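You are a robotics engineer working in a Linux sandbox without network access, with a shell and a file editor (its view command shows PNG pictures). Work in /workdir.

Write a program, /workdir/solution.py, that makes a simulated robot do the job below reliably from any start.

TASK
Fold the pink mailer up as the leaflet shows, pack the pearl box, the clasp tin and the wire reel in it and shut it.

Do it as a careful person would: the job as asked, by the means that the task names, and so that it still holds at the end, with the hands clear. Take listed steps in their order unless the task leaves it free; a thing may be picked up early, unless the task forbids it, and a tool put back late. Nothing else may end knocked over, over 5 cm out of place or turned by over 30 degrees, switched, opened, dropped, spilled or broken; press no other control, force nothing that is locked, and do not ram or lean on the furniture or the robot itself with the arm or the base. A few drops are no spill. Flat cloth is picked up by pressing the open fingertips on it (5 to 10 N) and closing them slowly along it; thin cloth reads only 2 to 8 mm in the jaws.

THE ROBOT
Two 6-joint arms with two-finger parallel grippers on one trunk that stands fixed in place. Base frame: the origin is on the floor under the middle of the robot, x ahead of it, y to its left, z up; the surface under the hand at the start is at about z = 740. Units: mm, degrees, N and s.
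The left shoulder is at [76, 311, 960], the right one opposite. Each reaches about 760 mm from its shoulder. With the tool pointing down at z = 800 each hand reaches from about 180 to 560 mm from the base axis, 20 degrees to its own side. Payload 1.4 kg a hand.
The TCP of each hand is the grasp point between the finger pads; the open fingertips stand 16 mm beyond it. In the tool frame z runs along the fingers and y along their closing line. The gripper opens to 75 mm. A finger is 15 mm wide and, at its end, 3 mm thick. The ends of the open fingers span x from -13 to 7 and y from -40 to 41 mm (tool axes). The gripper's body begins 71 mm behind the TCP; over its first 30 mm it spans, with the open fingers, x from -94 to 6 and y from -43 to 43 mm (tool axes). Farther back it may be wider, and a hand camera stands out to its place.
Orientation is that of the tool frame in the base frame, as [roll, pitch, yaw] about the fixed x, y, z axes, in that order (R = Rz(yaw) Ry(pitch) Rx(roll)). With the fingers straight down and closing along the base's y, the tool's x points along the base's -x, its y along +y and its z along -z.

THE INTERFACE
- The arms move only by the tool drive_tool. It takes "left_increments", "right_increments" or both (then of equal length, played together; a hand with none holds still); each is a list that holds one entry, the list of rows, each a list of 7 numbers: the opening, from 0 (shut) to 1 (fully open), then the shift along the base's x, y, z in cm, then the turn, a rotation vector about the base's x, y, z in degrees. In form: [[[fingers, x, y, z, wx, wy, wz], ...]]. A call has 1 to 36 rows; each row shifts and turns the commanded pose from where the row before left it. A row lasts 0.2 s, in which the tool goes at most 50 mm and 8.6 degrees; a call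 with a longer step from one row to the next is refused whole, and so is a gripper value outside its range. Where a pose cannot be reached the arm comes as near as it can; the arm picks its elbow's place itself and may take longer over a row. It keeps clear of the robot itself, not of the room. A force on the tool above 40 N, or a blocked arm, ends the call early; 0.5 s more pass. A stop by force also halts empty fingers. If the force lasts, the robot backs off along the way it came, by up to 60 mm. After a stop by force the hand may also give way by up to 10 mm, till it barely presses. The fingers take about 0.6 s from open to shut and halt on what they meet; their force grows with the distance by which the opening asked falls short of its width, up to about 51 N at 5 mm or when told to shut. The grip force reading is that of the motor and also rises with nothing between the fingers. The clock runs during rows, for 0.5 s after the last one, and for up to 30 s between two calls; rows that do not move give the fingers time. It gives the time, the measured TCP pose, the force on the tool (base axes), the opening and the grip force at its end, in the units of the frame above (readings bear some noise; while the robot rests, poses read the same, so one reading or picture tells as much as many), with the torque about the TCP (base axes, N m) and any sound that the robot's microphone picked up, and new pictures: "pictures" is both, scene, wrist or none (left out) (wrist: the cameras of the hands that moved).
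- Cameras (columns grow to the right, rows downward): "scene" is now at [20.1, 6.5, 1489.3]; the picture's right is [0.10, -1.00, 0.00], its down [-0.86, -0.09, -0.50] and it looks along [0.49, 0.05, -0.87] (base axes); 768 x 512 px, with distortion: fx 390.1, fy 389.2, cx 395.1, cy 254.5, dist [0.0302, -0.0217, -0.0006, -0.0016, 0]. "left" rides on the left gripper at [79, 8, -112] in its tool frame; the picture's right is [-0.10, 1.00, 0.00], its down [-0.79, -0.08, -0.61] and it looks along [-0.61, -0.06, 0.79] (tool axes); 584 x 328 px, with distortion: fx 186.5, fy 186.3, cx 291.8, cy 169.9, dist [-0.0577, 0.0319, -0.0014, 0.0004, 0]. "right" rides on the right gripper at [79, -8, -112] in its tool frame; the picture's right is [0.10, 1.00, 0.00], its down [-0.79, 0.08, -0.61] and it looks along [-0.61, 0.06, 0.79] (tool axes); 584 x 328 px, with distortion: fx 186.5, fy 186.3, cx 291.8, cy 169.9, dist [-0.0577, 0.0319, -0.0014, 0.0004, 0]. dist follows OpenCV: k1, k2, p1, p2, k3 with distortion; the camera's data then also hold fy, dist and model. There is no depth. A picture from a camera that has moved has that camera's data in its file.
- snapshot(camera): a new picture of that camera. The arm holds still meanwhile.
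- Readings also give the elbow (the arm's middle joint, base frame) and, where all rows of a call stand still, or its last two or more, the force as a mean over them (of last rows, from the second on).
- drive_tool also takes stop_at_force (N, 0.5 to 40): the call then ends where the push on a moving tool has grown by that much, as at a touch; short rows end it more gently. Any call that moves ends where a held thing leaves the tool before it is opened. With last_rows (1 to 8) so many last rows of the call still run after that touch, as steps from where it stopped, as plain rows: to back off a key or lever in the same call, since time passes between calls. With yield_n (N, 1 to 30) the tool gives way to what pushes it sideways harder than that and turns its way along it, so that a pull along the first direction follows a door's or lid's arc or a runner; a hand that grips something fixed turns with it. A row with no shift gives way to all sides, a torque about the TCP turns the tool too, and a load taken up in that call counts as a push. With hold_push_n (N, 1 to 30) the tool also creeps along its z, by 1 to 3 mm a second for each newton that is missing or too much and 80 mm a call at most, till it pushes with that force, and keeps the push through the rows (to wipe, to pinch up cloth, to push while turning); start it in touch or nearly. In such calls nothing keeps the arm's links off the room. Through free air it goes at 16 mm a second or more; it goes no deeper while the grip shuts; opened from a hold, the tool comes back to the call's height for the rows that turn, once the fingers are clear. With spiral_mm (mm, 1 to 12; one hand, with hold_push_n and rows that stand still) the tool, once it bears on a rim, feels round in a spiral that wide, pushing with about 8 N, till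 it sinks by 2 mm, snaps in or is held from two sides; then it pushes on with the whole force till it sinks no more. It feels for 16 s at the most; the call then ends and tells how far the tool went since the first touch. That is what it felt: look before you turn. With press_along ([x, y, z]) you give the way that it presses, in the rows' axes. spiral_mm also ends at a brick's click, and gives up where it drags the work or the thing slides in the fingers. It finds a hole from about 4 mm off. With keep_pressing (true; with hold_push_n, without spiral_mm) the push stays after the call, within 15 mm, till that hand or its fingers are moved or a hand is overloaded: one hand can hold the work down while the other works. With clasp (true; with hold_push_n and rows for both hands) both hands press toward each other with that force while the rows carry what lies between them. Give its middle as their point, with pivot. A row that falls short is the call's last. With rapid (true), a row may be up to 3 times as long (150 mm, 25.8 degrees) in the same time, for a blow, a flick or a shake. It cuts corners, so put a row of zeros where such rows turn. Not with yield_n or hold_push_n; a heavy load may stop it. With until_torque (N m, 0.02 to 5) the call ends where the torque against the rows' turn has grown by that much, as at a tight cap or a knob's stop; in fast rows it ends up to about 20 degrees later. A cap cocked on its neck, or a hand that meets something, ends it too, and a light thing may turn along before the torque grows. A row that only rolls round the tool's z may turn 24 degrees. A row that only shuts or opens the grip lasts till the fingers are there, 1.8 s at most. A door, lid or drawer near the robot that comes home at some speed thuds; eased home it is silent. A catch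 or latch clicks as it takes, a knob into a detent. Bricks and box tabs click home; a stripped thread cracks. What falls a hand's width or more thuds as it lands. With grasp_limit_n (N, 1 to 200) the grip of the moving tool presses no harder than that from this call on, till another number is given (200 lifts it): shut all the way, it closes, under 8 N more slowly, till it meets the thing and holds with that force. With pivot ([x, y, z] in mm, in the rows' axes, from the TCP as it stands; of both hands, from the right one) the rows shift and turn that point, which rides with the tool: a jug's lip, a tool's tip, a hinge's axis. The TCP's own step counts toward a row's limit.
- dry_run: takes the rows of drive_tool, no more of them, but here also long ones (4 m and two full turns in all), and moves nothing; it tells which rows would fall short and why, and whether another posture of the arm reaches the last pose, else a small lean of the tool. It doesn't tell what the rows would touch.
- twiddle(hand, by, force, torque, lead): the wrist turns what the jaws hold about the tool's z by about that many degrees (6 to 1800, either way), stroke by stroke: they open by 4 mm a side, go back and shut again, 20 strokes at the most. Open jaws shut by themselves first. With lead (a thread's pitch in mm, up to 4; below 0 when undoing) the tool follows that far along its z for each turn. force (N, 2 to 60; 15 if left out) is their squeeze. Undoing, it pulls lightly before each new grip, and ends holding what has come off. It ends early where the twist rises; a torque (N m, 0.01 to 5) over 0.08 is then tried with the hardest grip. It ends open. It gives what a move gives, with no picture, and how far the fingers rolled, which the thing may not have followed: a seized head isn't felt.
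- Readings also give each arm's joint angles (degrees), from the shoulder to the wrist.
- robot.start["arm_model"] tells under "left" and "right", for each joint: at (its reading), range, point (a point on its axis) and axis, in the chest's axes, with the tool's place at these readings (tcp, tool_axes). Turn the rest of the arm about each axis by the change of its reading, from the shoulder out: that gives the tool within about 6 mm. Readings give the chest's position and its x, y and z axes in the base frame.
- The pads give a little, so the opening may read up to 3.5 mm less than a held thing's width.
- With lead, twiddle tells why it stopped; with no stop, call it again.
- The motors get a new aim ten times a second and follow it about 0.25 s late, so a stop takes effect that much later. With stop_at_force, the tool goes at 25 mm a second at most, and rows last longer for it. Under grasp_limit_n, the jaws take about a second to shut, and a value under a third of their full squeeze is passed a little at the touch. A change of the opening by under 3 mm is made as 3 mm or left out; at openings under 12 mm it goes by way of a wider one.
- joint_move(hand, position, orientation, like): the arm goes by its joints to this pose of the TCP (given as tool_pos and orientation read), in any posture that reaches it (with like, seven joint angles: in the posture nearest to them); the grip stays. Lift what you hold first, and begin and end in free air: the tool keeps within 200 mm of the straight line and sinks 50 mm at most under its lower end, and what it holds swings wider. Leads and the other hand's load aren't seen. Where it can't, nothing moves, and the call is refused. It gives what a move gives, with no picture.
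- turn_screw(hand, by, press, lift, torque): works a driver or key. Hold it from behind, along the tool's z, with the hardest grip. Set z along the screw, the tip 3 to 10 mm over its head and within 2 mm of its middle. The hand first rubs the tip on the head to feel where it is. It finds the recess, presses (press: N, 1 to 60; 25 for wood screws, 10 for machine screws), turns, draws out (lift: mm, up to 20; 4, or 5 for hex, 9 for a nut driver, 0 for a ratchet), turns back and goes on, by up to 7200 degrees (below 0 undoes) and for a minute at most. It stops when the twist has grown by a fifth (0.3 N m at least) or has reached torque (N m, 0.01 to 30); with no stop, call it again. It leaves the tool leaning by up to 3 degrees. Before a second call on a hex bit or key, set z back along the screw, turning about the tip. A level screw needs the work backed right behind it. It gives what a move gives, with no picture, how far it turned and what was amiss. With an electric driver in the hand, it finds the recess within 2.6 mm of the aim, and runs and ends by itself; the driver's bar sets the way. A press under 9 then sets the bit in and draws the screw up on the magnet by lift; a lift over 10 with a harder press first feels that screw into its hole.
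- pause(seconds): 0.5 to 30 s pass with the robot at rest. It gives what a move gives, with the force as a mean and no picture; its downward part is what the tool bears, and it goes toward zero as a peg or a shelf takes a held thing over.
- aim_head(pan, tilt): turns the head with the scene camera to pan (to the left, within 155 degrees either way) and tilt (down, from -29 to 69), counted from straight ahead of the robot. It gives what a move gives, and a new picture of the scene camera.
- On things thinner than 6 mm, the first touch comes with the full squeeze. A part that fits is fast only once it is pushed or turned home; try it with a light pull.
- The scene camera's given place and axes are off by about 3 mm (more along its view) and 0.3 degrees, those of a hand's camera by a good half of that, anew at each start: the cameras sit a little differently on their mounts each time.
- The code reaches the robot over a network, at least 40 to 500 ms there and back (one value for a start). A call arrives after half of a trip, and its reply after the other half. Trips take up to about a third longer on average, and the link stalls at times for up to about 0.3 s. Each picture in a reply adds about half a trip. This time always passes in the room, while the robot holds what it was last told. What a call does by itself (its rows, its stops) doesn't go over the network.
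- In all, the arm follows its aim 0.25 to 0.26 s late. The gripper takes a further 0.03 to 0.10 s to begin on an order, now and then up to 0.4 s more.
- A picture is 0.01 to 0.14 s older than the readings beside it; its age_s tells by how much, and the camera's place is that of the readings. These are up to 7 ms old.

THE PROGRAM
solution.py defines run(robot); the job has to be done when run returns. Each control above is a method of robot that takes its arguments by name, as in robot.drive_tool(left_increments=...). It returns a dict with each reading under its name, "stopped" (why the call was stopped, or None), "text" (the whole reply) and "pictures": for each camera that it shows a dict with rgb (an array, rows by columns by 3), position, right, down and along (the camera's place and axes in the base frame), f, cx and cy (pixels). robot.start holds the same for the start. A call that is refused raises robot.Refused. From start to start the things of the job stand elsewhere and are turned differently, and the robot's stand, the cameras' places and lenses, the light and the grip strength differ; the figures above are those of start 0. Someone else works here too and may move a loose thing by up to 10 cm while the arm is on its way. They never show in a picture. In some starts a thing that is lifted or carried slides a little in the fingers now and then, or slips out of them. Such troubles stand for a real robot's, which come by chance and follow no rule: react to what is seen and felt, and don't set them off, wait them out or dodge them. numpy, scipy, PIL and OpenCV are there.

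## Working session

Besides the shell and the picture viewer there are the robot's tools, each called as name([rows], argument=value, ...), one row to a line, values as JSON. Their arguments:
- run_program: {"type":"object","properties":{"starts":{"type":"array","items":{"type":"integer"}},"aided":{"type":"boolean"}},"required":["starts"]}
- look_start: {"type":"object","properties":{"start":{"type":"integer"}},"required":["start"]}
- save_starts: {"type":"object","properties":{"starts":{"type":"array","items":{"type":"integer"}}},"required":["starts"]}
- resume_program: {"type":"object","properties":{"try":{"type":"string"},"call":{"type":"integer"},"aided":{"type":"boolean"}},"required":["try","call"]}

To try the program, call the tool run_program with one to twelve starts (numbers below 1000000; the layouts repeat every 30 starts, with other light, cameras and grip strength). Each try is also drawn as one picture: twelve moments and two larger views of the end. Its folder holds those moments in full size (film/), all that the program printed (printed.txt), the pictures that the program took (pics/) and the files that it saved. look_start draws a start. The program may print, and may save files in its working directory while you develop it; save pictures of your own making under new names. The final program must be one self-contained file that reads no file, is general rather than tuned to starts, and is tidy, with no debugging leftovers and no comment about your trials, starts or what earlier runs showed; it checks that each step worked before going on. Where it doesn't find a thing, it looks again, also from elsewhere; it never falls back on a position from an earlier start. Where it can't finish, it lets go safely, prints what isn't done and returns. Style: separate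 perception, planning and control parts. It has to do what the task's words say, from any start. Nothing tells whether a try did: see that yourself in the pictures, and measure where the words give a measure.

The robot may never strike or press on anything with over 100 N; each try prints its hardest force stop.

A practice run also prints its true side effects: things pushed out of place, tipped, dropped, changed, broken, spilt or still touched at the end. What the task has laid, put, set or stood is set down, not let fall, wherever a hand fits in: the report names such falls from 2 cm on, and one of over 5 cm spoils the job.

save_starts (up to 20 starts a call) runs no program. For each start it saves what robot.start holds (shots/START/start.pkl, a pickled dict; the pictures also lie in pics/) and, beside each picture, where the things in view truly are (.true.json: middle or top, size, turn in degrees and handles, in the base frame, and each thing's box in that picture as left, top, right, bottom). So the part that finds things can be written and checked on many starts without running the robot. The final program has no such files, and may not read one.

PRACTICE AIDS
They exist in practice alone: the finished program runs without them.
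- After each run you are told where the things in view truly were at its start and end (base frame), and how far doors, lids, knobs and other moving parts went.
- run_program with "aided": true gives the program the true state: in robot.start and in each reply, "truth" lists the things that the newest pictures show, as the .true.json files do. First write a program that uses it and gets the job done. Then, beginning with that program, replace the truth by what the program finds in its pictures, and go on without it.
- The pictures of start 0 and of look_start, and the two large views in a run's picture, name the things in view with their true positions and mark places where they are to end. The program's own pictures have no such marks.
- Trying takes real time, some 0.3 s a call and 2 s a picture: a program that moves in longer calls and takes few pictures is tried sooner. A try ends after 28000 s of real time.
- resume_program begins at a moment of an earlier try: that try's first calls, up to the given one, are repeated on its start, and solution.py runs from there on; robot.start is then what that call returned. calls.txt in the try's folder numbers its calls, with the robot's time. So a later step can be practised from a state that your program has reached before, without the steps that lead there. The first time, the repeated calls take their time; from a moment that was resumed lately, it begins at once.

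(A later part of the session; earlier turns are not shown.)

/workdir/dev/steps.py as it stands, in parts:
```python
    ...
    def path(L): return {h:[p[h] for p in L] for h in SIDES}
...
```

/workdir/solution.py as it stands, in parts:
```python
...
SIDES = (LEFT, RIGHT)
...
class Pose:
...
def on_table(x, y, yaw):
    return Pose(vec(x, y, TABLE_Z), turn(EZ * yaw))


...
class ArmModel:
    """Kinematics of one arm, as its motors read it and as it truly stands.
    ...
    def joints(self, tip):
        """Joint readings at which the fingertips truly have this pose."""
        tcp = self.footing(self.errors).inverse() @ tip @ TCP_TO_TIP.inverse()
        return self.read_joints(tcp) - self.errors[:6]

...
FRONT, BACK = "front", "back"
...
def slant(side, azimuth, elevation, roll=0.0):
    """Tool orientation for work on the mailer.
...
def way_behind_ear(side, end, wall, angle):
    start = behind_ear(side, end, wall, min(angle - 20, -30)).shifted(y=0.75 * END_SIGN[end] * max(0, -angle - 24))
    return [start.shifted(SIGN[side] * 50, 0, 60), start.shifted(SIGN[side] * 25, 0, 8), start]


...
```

```bash
cd /workdir && cat src/e_planning.py
```

```text
# ======================================================================================
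# Planning: goals for the fingertips, in the mailer's frame unless said otherwise
# ======================================================================================

@dataclass
class Goal:
    """Where the fingertips are to be, how far apart, and the force that they are to exert.

    The force acts at `contact`, a point in the frame of the fingertips.
    """
    pose: Pose
    gap: float = 0.0
    force: np.ndarray = field(default_factory=lambda: np.zeros(3))
    contact: np.ndarray = field(default_factory=lambda: np.zeros(3))

    def towards(self, other, share):
        return Goal(self.pose.towards(other.pose, share), other.gap,
                    self.force + share * (other.force - self.force),
                    self.contact + share * (other.contact - self.contact))

    def seen_from(self, frame):
        """This goal, given in a frame, in the coordinates that the frame is given in."""
        return replace(self, pose=frame @ self.pose, force=frame.R @ self.force)

    def shifted(self, x=0.0, y=0.0, z=0.0):
        return Goal(self.pose.shifted(vec(x, y, z)), self.gap)

    def backed(self, distance):
        return self.shifted(*-distance * self.pose.R[:, 2])

    def opened(self, gap):
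        return Goal(self.pose, gap)

    def pushing(self, force):
        return replace(self, force=force)


def slant(side, azimuth, elevation, roll=0.0):
    """Tool orientation for work on the mailer.

    The fingers point towards the lid at azimuth 0 and inward from the hand's own side at 90,
    and elevation tips them down. At roll 0 the jaws close level, with the camera underneath.
    """
    ahead = vec(-SIGN[side] * sin(azimuth), cos(azimuth), 0)
    beside = vec(-SIGN[side] * cos(azimuth), -sin(azimuth), 0)
    below = -ahead * sin(elevation) - EZ * cos(elevation)
    return tool_axes(ahead * cos(elevation) - EZ * sin(elevation), below * cos(roll) + beside * sin(roll))


def reach(side, outward, y, z, *angles):
    """A goal so far out on the hand's own side, with the tool slanted by the angles."""
    return Goal(Pose(vec(SIGN[side] * outward, y, z), slant(side, *angles)))


def bearing_down(axes, press, lean=0.1):
    """A downward force that leans a little along the fingers, so that they do not slide back."""
    return press * (lean * unit(axes[:, 2] * vec(1, 1, 0)) - EZ)


def panel_pose(name, angles):
    return Mailer(None).folded(angles).placements()[name]


def crease_moment(name, angle, rest=0.0, set_share=0.6):
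    """Moment (N mm) to hold a crease that rested at `rest` and takes a set as it is bent farther."""
    width = np.ptp(PANELS[name].outline @ PANELS[name].axis)
    return 0.026 * width * max(0, angle - max(rest, set_share * (angle - 12)))


# ---- Places to wait and to look from ------------------------------------------------

TIPPING_PLACE, WORK_PLACE = on_table(425, -25, -110), on_table(440, 0, -90)
CURLING_PLACE = on_table(428, 0, -90)
FIRST_VIEWS = [(250, 100, 180, 35, 25, -70), (150, -40, 120, 35, 75, -80),
               (240, -100, 200, 85, 30, 95), (130, 0, 120, 105, 85, 100)]
CLOSE_VIEWS = [(130, 40, 60, 40, 70, -90), (130, 60, 100, 105, 55, 20), (200, -100, 110, 90, 30, 55),
               (150, -30, 160, 15, 25, -50), (140, -120, 120, 0, 85, 45)]


def clear_of_table(side):
    """In the robot's frame: high up and out of the scene camera's way."""
    return Goal(Pose(vec(255, -470 * SIGN[side], 985), tool_axes(-EZ, -EX)))


def gate(side):
    """In the robot's frame: beside the standing lid, with the hand camera on the box."""
    return reach(side, 200, -50, 190, 75, 45).seen_from(WORK_PLACE)


def viewpoint(side, view):
    """In the robot's frame: a pose from which the hand camera sees the flat blank."""
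    return reach(side, *view).opened(FULL_GAP).seen_from(on_table(410, 0, -90))


# ---- Sliding the blank on the table -------------------------------------------------

OUTER_SPOTS = [(f"{side} {name}", vec(SIGN[side] * x, y, CARD)) for side in SIDES for name, x, y in
               (("front ear", 120, -88), ("back ear", 120, 88), ("lid wing", 110, 185),
                ("outer wall", 130, -20), ("outer wall", 130, 0), ("outer wall", 130, 20))]
OTHER_SPOTS = [(name, vec(sign * x, y, CARD)) for sign in (-1, 1) for name, x, y in
               (("front wall", 40, -88), ("base", 40, 0), ("back wall", 40, 88), ("lid", 35, 175), ("tuck", 45, 255))
               ] + [(side + " inner wall", vec(SIGN[side] * 198, 0, CARD)) for side in SIDES]


def square_place(table):
    """Where the blank lies for lifting its front wall and side walls."""
    return on_table(max(395, table.edge + 80), 0, -90)


def lifting_place(table):
    """Where the right hand can take the lid by its wing."""
    return on_table(max(400, table.edge + 112), -85, -128)


def short_of_leaflet(mailer, frame, table):
    """The frame, drawn towards the robot as far as the mailer needs to stay clear of the leaflet."""
    return frame.shifted(-EX * max(0, mailer.placed(frame).corners()[:, 0].max() - table.leaflet + 16))


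def slide_frames(mailer, target, table, share=1.0, count=6):
    """The mailer's frames along a share of its way to a target."""
    middle, start = vec(0, 50, 0), mailer.frame
    frames = [start]
    for s in np.linspace(0, share, count)[1:]:
        R = start.towards(target, s).R
        frame = Pose((1 - s) * start.apply(middle) + s * target.apply(middle) - R @ middle, R)
        frames.append(short_of_leaflet(mailer, frame, table))
    return frames


def heading_from(model, point):
    return np.degrees(np.arctan2(point[1] - model.foot[1], point[0] - model.foot[0]))


def pointing(heading, elevation):
    ahead = vec(cos(heading), sin(heading), 0)
    return tool_axes(ahead * cos(elevation) - EZ * sin(elevation), -ahead)


def ease(model, pose):
    """How comfortably an arm takes a pose: clear of its joint limits and of the robot's trunk."""
    q = model.joints(pose)
    nearest = min(pose.apply(vec(76, 0, -127))[0], model.chain(q)[0][4][0])
    return min(model.margin(pose), q[2] - 40, (nearest - 180) / 3)


def slide_tracks(model, spots, frames, table, elevations):
    """The tracks that one hand can follow with a spot of the blank, as (elevation, poses).

    A slanted finger digs in if it is pushed ahead, so it then points inward, across its way.
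    """
    for spot in spots:
        points = np.array([frame.apply(spot) for frame in frames])
        if max(table.edge + 28, 280) < points[:, 0].min() and points[:, 0].max() < table.leaflet - 90:
            straight, (x, y, _) = heading_from(model, points.mean(0)), points[-1] - points[0]
            headings = sorted((straight, straight + 45 * model.sign),
                              key=lambda heading: max(0.5 * np.hypot(x, y), x * cos(heading) + y * sin(heading)))
            for elevation, heading in product(elevations, headings):
                poses = [Pose(p, pointing(heading if elevation < 70 else straight, elevation)) for p in points]
                if min(ease(model, pose) for pose in poses) > 12:
                    yield elevation, poses
                    break


def plan_slide(models, mailer, target, table):
    """In the robot's frame: poses of two fingertips that drag the blank as far as they can, or None."""
    poses = mailer.placements()
    spots = [spot for name, spot in OUTER_SPOTS + OTHER_SPOTS * int(mailer.angles["back wall"] < 10)
             if poses[name].apply(spot)[2] < 3 * CARD]
    elevations = (88, 80, 72, 64) if mailer.angles["back wall"] < 65 else (56, 62, 50)
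    for share in (1, 0.8, 0.65, 0.5, 0.4, 0.3, 0.2):
        frames = slide_frames(mailer, target, table, share)
        pairs = [(min(left_elevation, right_elevation) + 0.1 * min(np.linalg.norm(left[0].p - right[0].p), 300),
                  {LEFT: left, RIGHT: right})
                 for (left_elevation, left), (right_elevation, right)
                 in product(*(list(slide_tracks(models[side], spots, frames, table, elevations))
                              for side in SIDES))
                 if min(a.p[1] - b.p[1] for a, b in zip(left, right)) > 170]
        if pairs:
            return max(pairs, key=lambda pair: pair[0])[1]
    return None


def dragging(poses, press=5.0, friction=0.7):
    """Goals that come down on the first pose and pull the card through the others."""
    ways = np.gradient([pose.p for pose in poses], axis=0)
    pulls = [press * (friction * way / max(np.linalg.norm(way), 1.5) - EZ) for way in ways]
    return [Goal(poses[0]).shifted(z=-1), Goal(poses[0], 0, -press * EZ)] + [
        Goal(pose, 0, pull) for pose, pull in zip(poses, pulls)]


# ---- Raising a flat flap ------------------------------------------------------------

class Pinch:
    """One fingertip bears on the card behind a crease, and the other swings the flap's edge up."""

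    PRESS, PULL, SQUEEZE, BEHIND, SWING = 20.0, 5.0, 11, 7.0, (8, 16, 25, 34, 44)

    def __init__(self, side, name, spot, azimuth, elevation):
        self.side, self.name, self.panel = side, name, PANELS[name]
        self.span = self.panel.length + self.BEHIND
        self.gap = min(FULL_GAP, self.span + 8)
        middle = vec(*spot, 0) + self.panel.outward * (self.gap / 2 - self.BEHIND)
        self.upright = Goal(Pose(middle, slant(side, azimuth, elevation)), self.gap)
        self.inner = EY * np.sign(self.upright.pose.R[:, 1] @ -self.panel.outward)
        self.force = bearing_down(self.upright.pose.R, self.PRESS, 0.15)

    def start(self, inward=0.0):
        """The open jaws on the table, tilted so that the outer fingertip is sure to touch it."""
        pose = self.upright.pose.shifted(-inward * self.panel.outward)
        return Goal(pose.turned(-4 * self.panel.axis, pose.p), self.gap)

    def landed(self, start):
        return replace(start, force=self.force - 0.6 * self.PULL * self.panel.outward,
                       contact=0.33 * self.inner * self.gap)

    def swung(self, landed, angle, width, load=1.0, share=1.0):
        """The jaws turned about the inner fingertip, from the pose in which they have landed."""
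        R, finger = turn(self.panel.axis * angle) @ landed.R, self.inner * width / 2
        pose = Pose(landed.apply(self.inner * self.gap / 2) - R @ finger, R)
        return Goal(pose, self.panel.length - 14, load * (self.force - self.PULL * self.panel.outward), share * finger)

    def release(self, landed, width, gap):
        eased = self.swung(landed, 0.7 * self.SWING[-1], width, 0.25)
        free = eased.opened(gap)
        return [eased, free, free.shifted(z=3), free.backed(30).shifted(z=8),
                self.upright.opened(gap).shifted(z=75)]


FRONT_PINCH = Pinch(RIGHT, "front wall", (40, -56.5), 90, 65)
WING_PINCH = Pinch(RIGHT, "right lid wing", (87, 190), 0, 50)
HEM_PINCHES = [Pinch(side, side + " inner wall", (168.1 * SIGN[side], 0), 0, 68) for side in SIDES]


# ---- Holding the base down ----------------------------------------------------------

@dataclass
class Hold:
    """A hand's hold on the mailer, and the way by which it comes and goes."""
    side: str
    goal: Goal
    way: list


def floor_hold(side, outward, y, angles, way):
    """Shut fingertips that press on the base; the way is given as offsets from them."""
    spot = reach(side, outward, y, CARD, *angles)
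    return Hold(side, spot.pushing(bearing_down(spot.pose.R, 15)),
                [spot.shifted(SIGN[side] * out, back, up) for out, back, up in way + [(0, 0, 6)]])


LIFT_HOLD = floor_hold(LEFT, -15, -12, (5, 53, -85), [(0, -15, 77)])
BACK_HOLD = floor_hold(LEFT, 0, -14, (12, 35, 90), [(0, 0, 77)])
FRONT_HOLD = floor_hold(LEFT, 78, 25, (77, 51, -25), [(40, -25, 110), (5, -5, 50)])
SIDE_HOLDS = {side: floor_hold(side, 58, -9, (14, 62, 12), [(10, -30, 110), (0, -5, 50)]) for side in SIDES}


def bracing(hold, push):
    """The holding hand's goal while the other one pushes: it takes up what friction does not."""
    level, down = push.force * vec(1, 1, 0), max(0, -push.force[2])
    size = max(np.linalg.norm(level), 1e-6)
    return hold.goal.pushing(hold.goal.force * max(0.65, 1 - down / 30)
                             - 0.8 * level * max(0, size - 0.35 * down) / size)


# ---- Back and front walls -----------------------------------------------------------

def lifting(wall, wing=None, gap=0.0, rest=None):
    """The right jaws on the lid's wing, which they bend back flat as they raise the back wall.

    They push through the lid's crease, so that only the wall's crease is bent.
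    """
    wing = np.interp(wall, (0, 50, 102), (33, 12, -15)) if wing is None else wing
    poses = Mailer(None).folded({"back wall": wall, "right lid wing": wing}).placements()
    jaws = poses["right lid wing"] @ Pose(vec(121, 188, 0),
                                          tool_axes(-vec(cos(20), sin(20), 0), vec(sin(20), -cos(20), 0)))
    moment = 0 if rest is None else crease_moment("back wall", wall + 8, rest) + 25 * cos(wall)
    return Goal(jaws, gap, poses["lid"].R[:, 2] * moment / WALL,
                jaws.inverse().apply(poses["lid"].apply(vec(50, HALF_DEPTH + WALL, 0))))


def behind_back_wall(angle, rest):
    """The fingertip on the outer face of the back wall, turned so as to meet it end on at last."""
    def at(*values):
        return np.interp(angle, (40, 62, 90, 105, 120, 135, 150), values)

    axes = slant(RIGHT, at(82, 92, 110, 119, 126, 134, 141), at(21, 21, 23, 28, 36, 46, 55), 90)
    wall = panel_pose("back wall", {"back wall": angle})
    moment = (crease_moment("back wall", angle, rest, 0.55) + 25 * cos(angle) * (angle > rest)
              + 18 * max(0, angle - 140))
    return Goal(Pose(wall.apply(vec(70, HALF_DEPTH + 55, -4)), axes), 0, wall.R[:, 2] * moment / 55)


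def back_wall_under(tip):
    """The angle of the back wall, if a fingertip at this pose touches its outer face."""
    _, y, z = tip.p - vec(0, HALF_DEPTH, CARD / 2)
    return np.degrees(np.arctan2(z, y) + np.arctan2(4, np.hypot(y, z)))


def way_behind_back_wall(angle):
    """From the side, through the notch between the ear and the lid's wing."""
    wall, goal = panel_pose("back wall", {"back wall": angle}), behind_back_wall(min(angle, 72), angle)
    return [Goal(Pose(wall.apply(vec(outward, HALF_DEPTH + radius, -behind)), goal.pose.R))
            for outward, radius, behind in ((185, 80, 12), (125, 70, 21), (70, 55, 17))]


def on_front_edge(angle, rest):
    """The finger's flank under the edge of the front wall, which clings to it as it goes up."""
    wall = panel_pose("front wall", {"front wall": angle})
    edge = wall.apply(vec(-32, -HALF_DEPTH - WALL, -1.5))
    force = (np.interp(angle, (35, 60), (1.5, 0)) * EY
             + wall.R[:, 2] * crease_moment("front wall", angle, rest) / WALL)
    return Goal(Pose(edge + vec(0, 1, -min(14, edge[2] - 7.5)), slant(RIGHT, 52, 47, -62)), 0,
                force - 0.25 * force[1] * EX)


def under_front_wall(angle, rest):
    """The fingertip on the outer face of the front wall, turned so as to meet it end on."""
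    def at(*values):
        return np.interp(angle, (45, 75, 100, 150), values)

    wall = panel_pose("front wall", {"front wall": angle})
    point = wall.apply(vec(-33, -HALF_DEPTH - at(44, 48, 50, 50), -at(13, 6, 3, 3)))
    axes = slant(RIGHT, at(45, 32, 28, 28), at(38, 29, 26, 38), at(0, 10, 20, 35))
    force = wall.R[:, 2] * (crease_moment("front wall", angle, rest) + 25 * max(0, angle - 137)) / 50
    return Goal(Pose(point, axes), 0, force - 0.25 * force[1] * EX)


def behind_ear(side, end, wall, angle, rest=0.0):
    name, stages = f"{side} {end} ear", (0, 45, 90, 120, 152)
    first, last = {BACK: (vec(88, 36, 60), vec(12, 42, 10)), FRONT: (vec(35, 42, -15), vec(88, 46, 5))}[end]
    ear = panel_pose(name, {end + " wall": wall, name: angle})
    height = np.interp(angle, stages, (10, 15, 24, 17, 10))
    force = ear.R[:, 2] * crease_moment(name, angle, rest) / 43
    force[2] += 0 if rest else np.interp(angle, stages, (0, 0.4, 0, -1.2, -1.8))
    return Goal(Pose(ear.apply(vec(SIGN[side] * 138, END_SIGN[end] * (HALF_DEPTH + height), -5)),
                     slant(side, *first + (last - first) * np.clip(angle / 152, 0, 1))), 0, force)


def way_behind_ear(side, end, wall, angle):
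    start = behind_ear(side, end, wall, min(angle - 20, -30)).shifted(y=0.75 * END_SIGN[end] * max(0, -angle - 24))
    return [start.shifted(SIGN[side] * 50, 0, 60), start.shifted(SIGN[side] * 25, 0, 8), start]


def righting(side, end, angle):
    """A fingertip on the front wall, or a finger's flank round the corner of the back wall."""
    outward, angles, past = {BACK: (96, (62, 21, 90), 11), FRONT: (70, (35, 48, -10), 0)}[end]
    wall, axes = panel_pose(end + " wall", {end + " wall": angle}), slant(side, *angles)
    point = wall.apply(vec(SIGN[side] * outward, END_SIGN[end] * (HALF_DEPTH + 47), -5.5))
    return Goal(Pose(point + past * axes[:, 2], axes), 0, wall.R[:, 2] * 0.8 * (angle > 85))


def before_wing(side, angle):
    """A fingertip on the inner face of a wing of the standing lid."""
    wing = panel_pose(side + " lid wing", {"back wall": 87, side + " lid wing": angle})
    return Goal(Pose(wing.apply(vec(SIGN[side] * 127, 181.5, 5)), slant(side, 35, 40)))


# ---- Side walls ---------------------------------------------------------------------

# Outer wall's angle, angle of the two creases beyond it, the inner fingertip's distance from
# the last crease, gap, elevation, lean towards the lid, and the force outward and upward.
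ROLL_STAGES = np.array([
    (8, 24, 45, 0, 30, 0, 0, 0.4), (30, 37, 43, 0, 28, 0, -0.5, 0.2), (50, 44, 38, 0, 24, 4, -0.8, 0),
    (53, 46, 36, 15, 23, 5, -0.8, 0), (55, 48, 36, 30, 22, 6, -0.8, 0), (58, 51, 36, 45, 21, 7, -0.9, 0),
    (60, 54, 37, 58, 20, 8, -1, -0.3), (70, 75, 39, 58, 32, 18, -1.2, -1), (78, 100, 42, 54, 60, 30, -1.2, -1.5),
    (85, 125, 44, 48, 81, 30, -1.5, -2), (88, 138, 46, 42, 86, 30, -1.8, -2.3), (89, 150, 48, 35, 89, 30, -2, -2.5),
    (90, 155, 51, 33, 90, 30, -2, -3.5)])


def rolling(side, outer, bend, distance, gap, elevation, lean, outward, upward):
    """The jaws astride a side wall as it is rolled over its ears."""
    s, top = SIGN[side], max(0, bend - 18 * max(0, 1 - bend / 70)) / 2
    inner = panel_pose(side + " inner wall",
                       {side + " outer wall": outer, side + " wall top": top, side + " inner wall": bend - top})
    axes = turn(EX * lean) @ slant(side, np.interp(elevation, (30, 70), (78, 90)), elevation, 90)
    across = axes[:, 1] * np.sign(axes[:, 1] @ vec(-s * sin(elevation), 0, cos(elevation)))
    point = inner.apply(vec(s * (168.1 + distance), -8, -CARD / 2))
    return Goal(Pose(point - across * gap / 2, axes), gap, vec(s * outward, 0, upward))


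def rolled(side, gap):
    return rolling(side, 90, 180, 48, 10, 90, 30, 0, 0).opened(gap)


def plan_roll(side, outer, bend):
    """The way to a side wall that stands at these angles, and the goals that roll it up from there.

    A wall that has been bent before is raised first, so that its inner half passes over the ears.
    """
    if outer + bend < 110:
        way = [reach(side, outward, -8, z, 78, 30, 90) for outward, z in ((255, 70), (245, 8))]
        return way, [reach(side, 217, -8, 8, 78, 30, 90)] + [rolling(side, *stage) for stage in ROLL_STAGES]

    def astride(outer, bend, wider=0.0):
        totals = ROLL_STAGES[:, :2].sum(1)
        distance, gap, *slope, _, upward = (np.interp(max(152, outer + bend), totals, c) for c in ROLL_STAGES.T[2:])
        return rolling(side, outer, bend, distance, gap + wider, *slope, 0, upward * (bend > loose))

    loose = min(bend - 25, 130)
    entry = astride(outer, loose, 8)
    return [entry.backed(65), entry], [astride(88, angle) for angle in np.linspace(loose, 155, 6)]


def on_wall_top(side, down=0.0):
    return reach(side, 92, -5, 68, 78, 30, 90).pushing(-down * EZ)


def locked_side(side):
    return {f"{side} {name}": angle for name, angle in
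            (("back ear", 90), ("front ear", 90), ("outer wall", 90), ("wall top", 81), ("inner wall", 98))}


# ---- The lid ------------------------------------------------------------------------

TRAY = {"back wall": 88, "front wall": 88, **locked_side(LEFT), **locked_side(RIGHT)}
WING_IN = 92.0


def lid_lean(mailer):
    """How far the lid is lowered, as if the back wall stood as it does in TRAY."""
    return mailer.angles["lid"] + mailer.angles["back wall"] - TRAY["back wall"]


def lid_poses(lean, tuck=0.0, wing=88.0):
    angles = {"lid": lean, "tuck": tuck, "left lid wing": wing, "right lid wing": wing}
    return Mailer(None).folded({**TRAY, **angles}).placements()


def front_wall_grip(side, gap=0.0):
    return reach(side, 42, -57, 40, 90, 44).opened(gap)


def curling(lean, tuck, gap=0.0, loaded=False):
    """The right jaws on the tuck's corner."""
    poses = lid_poses(lean, tuck)
    lid = poses["lid"]
    jaws = poses["tuck"] @ Pose(vec(62, 267, 0), tool_axes(-vec(sin(68), cos(68), 0), vec(-cos(68), sin(68), 0)))
    moment = 4.3 * (tuck - 0.6 * max(0, tuck - 12)) - 4.5 * (lean + 0.6 * max(0, -lean - 12))
    return Goal(jaws, gap, -lid.R[:, 2] * moment / 109.5 * loaded, jaws.inverse().apply(lid.apply(vec(10, 229, 0))))


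def way_onto_tuck(lean, tuck):
    """For a lid that leans back out of reach, the jaws stay short of it and open wider."""
    short = np.clip((-lean - 10) / 2, 0, 9)
    start = curling(lean + short, tuck, 38 + 4 * short)
    entry = start.backed(75).pose
    return [Goal(entry.turned(-7 * EZ, entry.p), start.gap), start]


def wing_grip(side, wing, lean, gap=0.0, down=0.0):
    """The jaws on a wing, far enough out for the inner finger to pass the curled tuck."""
    s = SIGN[side]
    jaws = Pose(vec(s * 129, 196, 0), tool_axes(vec(-s * cos(43), -sin(43), 0), vec(s, -1, 0)))
    return Goal(lid_poses(lean, wing=wing)[side + " lid wing"] @ jaws, gap, -down * EZ)


def folding_wing(side, wing, lean, frame):
    """In the robot's frame: the jaws fold a wing square to the lid, and take the box to WORK_PLACE."""
    return [wing_grip(side, wing + share * (WING_IN - wing), np.interp(share, (0, 0.3, 0.7, 1), (lean, 0, 3, 11)),
                      down=1).seen_from(frame.towards(WORK_PLACE, share)) for share in np.linspace(0, 1, 7)[1:]]


def on_ridge(lean, down=0.0):
    """The half open right jaws over the tuck's crease, which cannot slip out from between them."""
    point = lid_poses(lean)["lid"].apply(vec(15, 229, -CARD / 2))
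    return Goal(Pose(point + vec(0, -1, np.interp(lean, (35, 60), (3, -3))), slant(RIGHT, 88, 56)), 22, -down * EZ)


def astride_ridge(lean, tuck, down=0.0, wide=False):
    """The right jaws across the tuck's crease, one on the tuck and one on the lid."""
    poses = lid_poses(lean, tuck)
    front = poses["tuck"].apply(vec(10, 270, -CARD / 2))
    span = poses["lid"].apply(vec(10, 173, -CARD / 2)) - front
    gap, tilt = (74, -10) if wide else (np.linalg.norm(span), np.degrees(np.arctan2(span[2], span[1])))
    axes = turn(EX * tilt) @ slant(RIGHT, 90, 60)
    return Goal(Pose(front + vec(0, cos(tilt), sin(tilt)) * gap / 2 - 2 * axes[:, 2], axes), gap, -down * EZ)


def tucking(lean, tuck):
    """The jaws curl the tuck in behind the front wall while they lower the lid."""
    high = min(lean + 3, 56)
    return [astride_ridge(lean + 3, tuck + 10, 1, True), astride_ridge(max(high, 44), 86, 2, True)] + [
        astride_ridge(max(high, angle), *stage) for angle, *stage in
        ((48, 94, 2.5), (50, 106, 3.5), (51, 120, 4), (59, 120, 4), (68, 117, 4.5))]


def off_tuck(lean, down=0.0):
    """One of the open jaws keeps the lid down, and the other has let the tuck spring to the front wall."""
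    axes, gap = turn(EX * 7) @ slant(RIGHT, 90, 60), 72
    spot = lid_poses(lean)["lid"].apply(vec(10, 173, -CARD / 2))
    return Goal(Pose(spot - vec(0, cos(7), sin(7)) * gap / 2 - 2 * axes[:, 2], axes), gap, -down * EZ)


def on_lid(lean, down=0.0):
    point = lid_poses(lean)["lid"].apply(vec(0, 211.5, -CARD / 2))
    return Goal(Pose(point + 3 * EZ, slant(RIGHT, 70, 68)), 0, -down * EZ)


# ---- The things to be packed --------------------------------------------------------

OPEN_GAP = 68.0


@dataclass
class Grasp:
    """In the robot's frame: a way to take an item, and how awkward it is."""
    pose: Pose
    elevation: float
    cost: float


def around_item(spot, axes, floor):
    """The fingertips' pose when the jaws are round the middle of an item."""
    return Pose(vec(spot[0], spot[1], floor + ITEM_HEIGHT / 2) + 5 * axes[:, 2], axes)


def packing_elevation(item):
    return 74 if item.round else 57


def plan_grasp(model, item, elevations=(90, 82, 74, 66, 57, 50, 45), leans=(0, -6, 6, -12, 12)):
    """The easiest grasp of an item as it lies, or None. The jaws square up a box that is askew."""
    if item.round:
        turns = [(heading_from(model, item.pose.p) + by, 0.05 * abs(by)) for by in range(-90, 91, 30)]
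    else:
        turns = [(yaw_of(item.pose) + end + by, 0.9 * abs(by)) for end in (0, 180) for by in range(-24, 25, 12)]
    grasps = []
    for (heading, cost), elevation, lean in product(turns, elevations, leans):
        axes = turn(lean * vec(cos(heading), sin(heading), 0)) @ pointing(heading, elevation)
        pose = around_item(item.pose.p, axes, TABLE_Z + 0.45 * abs(lean))
        room = 8 + min(ease(model, pose), ease(model, pose.shifted(60 * EZ)))
        if room > 0:
            cost += 2 * abs(lean) + 0.1 * abs(elevation - 70) + 2 * max(0, 15 - room)
            grasps.append(Grasp(pose, elevation, cost))
    return min(grasps, key=lambda grasp: grasp.cost, default=None)


def plan_packing_grasp(model, item):
    """A grasp that leaves the item level when the hand reaches into the box."""
    return plan_grasp(model, item, [packing_elevation(item)], [0])


def packing_hands(items):
    """The round things go to one end of the box each, and the other one between them."""
    round_ones = sorted((item for item in items if item.round), key=lambda item: -item.pose.p[1])
    return {**{item.name: LEFT if item.pose.p[1] > 0 else RIGHT for item in items},
            **{item.name: side for item, side in zip(round_ones, SIDES)}}


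def packing_way(side, item):
    """The way into the box, past the standing lid, down to the item's place."""
    if item.round:
        axes = turn(EX * 11) @ slant(side, 90, packing_elevation(item))
        place = around_item((SIGN[side] * (item.width / 2 + 29), 2), axes, CARD + 4.4)
    else:
        place = around_item((0, 5), slant(side, 0, packing_elevation(item)), CARD)
    return [Goal(place).shifted(SIGN[side] * outward - place.p[0] * (outward > 0), y, z) for outward, y, z in
            ((250, -40, 60), (160, -35, 85), (0, -25, 85), (0, -6, 55), (0, 0, 18), (0, 0, 1))]


def working_area(mailer, table):
    """In the robot's frame: the part of the table that the mailer or a hand will sweep."""
    frames = slide_frames(mailer, square_place(table), table, count=16) + [lifting_place(table), WORK_PLACE]
    points = [mailer.placed(frame).corners() for frame in frames]
    points.append(WORK_PLACE.apply(list(product((-365, 365), (-150, 110), [0]))))
    return cv2.convexHull(np.vstack(points)[:, :2].astype(np.float32))


def room_from(area, point):
    return -cv2.pointPolygonTest(area, (float(point[0]), float(point[1])), True)


def plan_parking(model, item, others, area, table):
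    """In the robot's frame: the best spot outside the working area to set an item down, or None."""
    spots = []
    for spot in table_grid(np.arange(280, 620, 20.0), np.arange(-560, 561, 20.0)).reshape(-1, 3):
        room = min([room_from(area, spot) - 55] + [np.linalg.norm(spot - other.pose.p) - 95 for other in others])
        if room > 0 and table.holds(spot, 45):
            pose = around_item(spot, pointing(heading_from(model, spot), packing_elevation(item)), TABLE_Z)
            comfort = min(ease(model, pose), ease(model, pose.shifted(60 * EZ)))
            if comfort > 4:
                spots.append((np.linalg.norm(spot - item.pose.p) - 8 * min(comfort, 16) - min(room, 25), spot))
    return min(spots, key=lambda entry: entry[0])[1] if spots else None
```

```bash
cd /workdir && cat src/a_geom.py src/b_arm.py && cat dev/ed.py dev/build.sh
```

```text
"""Folds a roll-end mailer from its flat blank, packs three things in it and shuts it.

Parts: geometry and models, perception, planning, control, and the job itself.
Units are mm, degrees and N. The mailer's own frame has X to the right of someone
who faces its front wall, Y towards the lid and Z up from the table.
"""
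import re
from contextlib import suppress
from dataclasses import dataclass, field, replace
from itertools import product

import cv2
import numpy as np
from scipy.ndimage import map_coordinates
from scipy.optimize import least_squares
from scipy.spatial.transform import Rotation

TABLE_Z = 740.0
LEFT, RIGHT = "left", "right"
SIDES = (LEFT, RIGHT)
SIGN = {LEFT: -1, RIGHT: 1}
OTHER = {LEFT: RIGHT, RIGHT: LEFT}
EX, EY, EZ = np.eye(3)


class Failure(Exception):
    """A step of the job cannot be finished."""


class Setback(Exception):
    """A move was cut short, or the work is not where it was; the step may be tried again."""


# ======================================================================================
# Geometry
# ======================================================================================

def vec(*values):
    return np.array(values, float)


def unit(v):
    v = np.asarray(v, float)
    return v / np.linalg.norm(v)


def sin(degrees):
    return np.sin(np.radians(degrees))


def cos(degrees):
    return np.cos(np.radians(degrees))


def wrap(degrees, period=360.0):
    return (degrees + period / 2) % period - period / 2


def turn(rotation_vector):
    """Rotation matrix of a rotation vector in degrees."""
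    return cv2.Rodrigues(np.radians(np.asarray(rotation_vector, float)))[0]


def turn_vector(matrix):
    return Rotation.from_matrix(matrix).as_rotvec(degrees=True)


def tool_axes(along, camera_side):
    """Tool orientation with the fingers pointing along a direction and the camera to one side."""
    z = unit(along)
    x = unit(np.asarray(camera_side, float) - z * (z @ camera_side))
    return np.column_stack([x, np.cross(z, x), z])


@dataclass
class Pose:
    p: np.ndarray
    R: np.ndarray = field(default_factory=lambda: np.eye(3))

    def __matmul__(self, other):
        return Pose(self.p + self.R @ other.p, self.R @ other.R)

    def inverse(self):
        return Pose(-self.R.T @ self.p, self.R.T)

    def apply(self, points):
        return np.asarray(points, float) @ self.R.T + self.p

    def shifted(self, offset):
        return Pose(self.p + offset, self.R)

    def turned(self, rotation_vector, about):
        R = turn(rotation_vector)
        return Pose(about + R @ (self.p - about), R @ self.R)

    def towards(self, other, share):
        return Pose(self.p + share * (other.p - self.p),
                    turn(share * turn_vector(other.R @ self.R.T)) @ self.R)


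def on_table(x, y, yaw):
    return Pose(vec(x, y, TABLE_Z), turn(EZ * yaw))


def yaw_of(pose):
    return np.degrees(np.arctan2(pose.R[1, 0], pose.R[0, 0]))


def apart(a, b):
    """How far two poses on the table differ, with a degree counting as 2.5 mm."""
    return np.hypot(np.linalg.norm(a.p - b.p), 2.5 * wrap(yaw_of(a) - yaw_of(b)))


# ======================================================================================
# Model of an arm
# ======================================================================================

JOINT_LOW = vec(-148, -88, 20, -88, 2, -118)
JOINT_HIGH = vec(173, 118, 175, 88, 178, 118)
JOINT_STIFFNESS = vec(80, 80, 80, 10, 10, 10) * 1000 * np.pi / 180    # N mm per degree
JOINT_FRICTION = vec(0.12, 0.37, 0.22, 0.29, 0.27, 0.2)                # degrees of lag
UNSEEN_FLEX = 0.06    # share of a joint's wind-up that lies beyond its motor's reading
UPPER_ARM, FOREARM, WRIST_LINK = 264.0, vec(-60, 0, 245), 74.0
WRIST_TO_TCP = vec(44.2, 0, 166.2)
TCP_TO_TIP = Pose(vec(3, 0, 15))
FULL_GAP = 75.0


SPHERE = np.array([unit(v) for v in product((-1, 0, 1), repeat=3) if any(v)])
TRUNK = np.array(list(product((-100, 158), (-380, 380), (878, 895))), float)


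def padded(points, radius):
    """Points whose convex hull is that of the given ones, grown by a radius."""
    return (np.array(points, float)[:, None] + radius * SPHERE).reshape(-1, 3)


class ArmModel:
    """Kinematics of one arm, as its motors read it and as it truly stands.

    The errors are six joint offsets, the shift and tilt of the arm's foot, and the
    shift and tilt of the hand camera on its mount.
    """

    ERROR_SPREAD = vec(1.2, 2, 2.5, 3, 2, 2, 5, 5, 4, 0.8, 0.8, 1.7, 1.7, 2.2, 0.2, 0.2)

    def __init__(self, side):
        self.sign = SIGN[side]
        self.foot = vec(60, -300 * self.sign, 960)
        self.errors = np.zeros(16)

    def chain(self, q):
        """Points on the six joint axes, the axes, and the TCP's pose."""
        R = turn(EZ * self.sign * q[0])
        shoulder, pitch_axis = self.foot + 20 * R[:, 0], R[:, 1]
        R = R @ turn(EY * q[1])
        elbow = shoulder + UPPER_ARM * R[:, 2]
        R = R @ turn(EY * q[2])
        wrist = elbow + R @ FOREARM
        R = R @ turn(EY * q[3])
        knuckle, swing_axis = wrist + WRIST_LINK * R[:, 2], self.sign * R[:, 0]
        R = R @ turn(EX * self.sign * (q[4] - 90)) @ turn(EZ * self.sign * q[5])
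        points = np.array([self.foot, shoulder, elbow, wrist, knuckle, knuckle])
        axes = np.array([self.sign * EZ, pitch_axis, pitch_axis, pitch_axis, swing_axis,
                         self.sign * R[:, 2]])
        return points, axes, Pose(knuckle + R @ WRIST_TO_TCP, R)

    def read_tcp(self, q):
        return self.chain(q)[2]

    def read_joints(self, tcp):
        """Joint angles for a TCP pose as it is read; a pose too far off gives a straight elbow."""
        knuckle = tcp.p - tcp.R @ WRIST_TO_TCP - self.foot
        heading = np.degrees(np.arctan2(knuckle[1], knuckle[0]))
        plane = turn(EZ * heading)
        along = plane.T @ tcp.R[:, 2]
        pitch = np.degrees(np.arctan2(along[0], along[2])) % 360
        swing = -np.degrees(np.arcsin(np.clip(along[1], -1, 1)))
        wrist = plane.T @ knuckle - 20 * EX - WRIST_LINK * vec(sin(pitch), 0, cos(pitch))
        forearm = np.linalg.norm(FOREARM)
        bend = np.arccos(np.clip((wrist @ wrist - UPPER_ARM ** 2 - forearm ** 2)
                                 / (2 * UPPER_ARM * forearm), -1, 1))
        shoulder = np.degrees(np.arctan2(wrist[0], wrist[2])
                              - np.arctan2(forearm * np.sin(bend), UPPER_ARM + forearm * np.cos(bend)))
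        elbow = np.degrees(bend + np.arctan2(-FOREARM[0], FOREARM[2]))
        roll = (plane @ turn(EY * pitch) @ turn(EX * swing)).T @ tcp.R
        return vec(self.sign * heading, shoulder, elbow, pitch - shoulder - elbow,
                   90 + self.sign * swing, self.sign * np.degrees(np.arctan2(roll[1, 0], roll[0, 0])))

    def footing(self, errors):
        tilt = turn([errors[9], errors[10], 0])
        return Pose(self.foot + errors[6:9] - tilt @ self.foot, tilt)

    def tip(self, q, errors=None):
        """True pose of the point between the fingertips at these joint readings."""
        errors = self.errors if errors is None else errors
        return self.footing(errors) @ self.read_tcp(q + errors[:6]) @ TCP_TO_TIP

    def joints(self, tip):
        """Joint readings at which the fingertips truly have this pose."""
        tcp = self.footing(self.errors).inverse() @ tip @ TCP_TO_TIP.inverse()
        return self.read_joints(tcp) - self.errors[:6]

    def camera(self, q, mount, errors=None):
        """True pose of the hand camera, whose given pose in the tool's frame is mount."""
        errors = self.errors if errors is None else errors
        true_mount = Pose(mount.p + errors[11:14], mount.R @ turn([errors[14], errors[15], 0]))
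        return self.tip(q, errors) @ TCP_TO_TIP.inverse() @ true_mount

    def bodies(self, q, gap, margin):
        """Convex hulls round the two fingers, the gripper's body, and the parts behind it."""
        points, axes, _ = self.chain(q + self.errors[:6])
        _, shoulder, elbow, wrist, knuckle, _ = self.footing(self.errors).apply(points)
        hand = [padded([(x, side * (gap / 2 + y), z) for y, x, z in
                        ((0, 4, 0), (0, -5, 0), (3, 4, 0), (3, -5, 0), (0, 4, -87), (0, -88, -87),
                         (19, 4, -87), (19, -88, -87))], margin) for side in (-1, 1)]
        hand += [padded(list(product((-97, 3), (-46, 46), (-117, -87))), margin),
                 padded([(-47, 0, -130), (-47, 0, -215)], 34 + margin),
                 padded([(0, 0, -150), (76, -8 * self.sign, -138)], 24 + margin)]
        swing_motor = knuckle - self.sign * axes[4] * 85
        return [self.tip(q).apply(part) for part in hand] + [
            padded(ends, radius + margin) for ends, radius in
            (((knuckle, swing_motor), 40), ((knuckle, wrist), 48), ((wrist, elbow), 58), ((elbow, shoulder), 58))]

    def margin(self, tip):
        """Degrees that the joints have left to their limits at this pose."""
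        q = self.joints(tip)
        return min((q - JOINT_LOW).min(), (JOINT_HIGH - q).min())

    def jacobian(self, q, point):
        """Shift of a point on the tool (mm) and turn of the tool per degree of each joint."""
        points, axes, _ = self.chain(q)
        return np.vstack([np.radians(np.cross(axes, point - points)).T, axes.T])

    def wind_up(self, q, force, point):
        """How far the soft joints must be aimed past q to exert this force at this point."""
        return np.degrees(self.jacobian(q, point)[:3].T @ force) / JOINT_STIFFNESS


def sub(f,a,b):
    s=open(f).read(); assert s.count(a)==1,(f,a,s.count(a)); open(f,'w').write(s.replace(a,b))
def cut(f,a,b,new=''):
    s=open(f).read(); i=s.index(a); j=s.index(b,i); open(f,'w').write(s[:i]+new+s[j:])
A,B,M,D,K,Y,P,C,J=['/workdir/src/'+f for f in ('a_geom.py','b_arm.py','c_mailer.py','d_perception.py','d2_calibration.py','d3_eyes.py','e_planning.py','f_control.py','g_job.py')]
W='/workdir/dev/wrap.py'
# usage: build.sh [final | dev [RUN_START STEP]]
cd /workdir
cat src/a_geom.py src/b_arm.py src/c_mailer.py src/d_perception.py src/d2_calibration.py src/d3_eyes.py src/e_planning.py src/f_control.py src/g_job.py > /tmp/final.py
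if [ "$1" = final ]; then cp /tmp/final.py solution.py; else
python3 - "$@" <<'P'
import sys,pickle,glob,os
a=sys.argv[1:]; st=None
if len(a)>2:
    L=pickle.load(open(glob.glob(f'/workdir/runs/{a[1]}/log.pkl')[0],'rb')); n,st=L['states'][int(a[2])]; print('resume try',a[1],'call',n)
at=None
if 'AT' in os.environ:
    import base64,zlib
    e=[e for e in L['log'] if e['n']==int(os.environ['AT'])][0]; at=base64.b64encode(zlib.compress(pickle.dumps({k:e[k] for k in('n','aim','goal','mailer','frame','items','ang')}))).decode(); print('  but at call',e['n'])
open('/workdir/solution.py','w').write(open('/tmp/final.py').read()+f"\nAT={at!r}\nSTATE={st!r}\nUNTIL={os.environ.get('UNTIL','99')}\nTRACE={os.environ.get('TRACE','()')}\n"+open('/workdir/dev/wrap.py').read()+(open(os.environ['EXP']).read() if 'EXP' in os.environ else ''))
P
fi
python3 -m py_compile solution.py; wc -l /tmp/final.py
```

```bash
cd /workdir && sh dev/build.sh final >/dev/null && cat > /tmp/e1.py <<'E'
import sys; sys.path.insert(0,'/workdir')
import solution as S
from solution import *
for side in SIDES:
  m=ArmModel(side)
  for place in [(440,0,-90),(434,0,-90),(430,0,-90),(449,-10,-88),(442,0,-90),(434,0,-86),(434,0,-94)]:
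    F=on_table(*place)
    out=[]
    for az in (88,84,80):
      r=[]
      for ang in (-10,-25,-40):
        way=way_behind_ear(side,BACK,88,ang)
        qs=[m.joints(F@Pose(g.pose.p,slant(side,az,36,60))) for g in way]
        r.append(round(min(q[2] for q in qs)))
      out.append(r)
    print(side,place,out)
E
python3 /tmp/e1.py; grep -h "rBE\|right back ear" runs/13[13]_start*/verbose.txt | head -30
```

```text
left (440, 0, -90) [[56, 52, 40], [65, 62, 53], [73, 70, 62]]
left (434, 0, -90) [[60, 56, 45], [68, 65, 56], [75, 72, 65]]
left (430, 0, -90) [[62, 58, 48], [70, 67, 59], [77, 74, 67]]
left (449, -10, -88) [[60, 56, 45], [69, 65, 56], [76, 73, 65]]
left (442, 0, -90) [[55, 50, 38], [64, 60, 51], [72, 69, 61]]
left (434, 0, -86) [[73, 70, 62], [80, 77, 70], [86, 84, 77]]
left (434, 0, -94) [[41, 34, 14], [53, 49, 36], [63, 59, 50]]
right (440, 0, -90) [[56, 52, 40], [65, 62, 53], [73, 70, 62]]
right (434, 0, -90) [[60, 56, 45], [68, 65, 56], [75, 72, 65]]
right (430, 0, -90) [[62, 58, 48], [70, 67, 59], [77, 74, 67]]
right (449, -10, -88) [[37, 28, 14], [51, 46, 31], [61, 57, 47]]
right (442, 0, -90) [[55, 50, 38], [64, 60, 51], [72, 69, 61]]
right (434, 0, -86) [[41, 34, 14], [53, 49, 36], [63, 59, 50]]
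right (434, 0, -94) [[73, 70, 62], [80, 77, 70], [86, 84, 77]]
```

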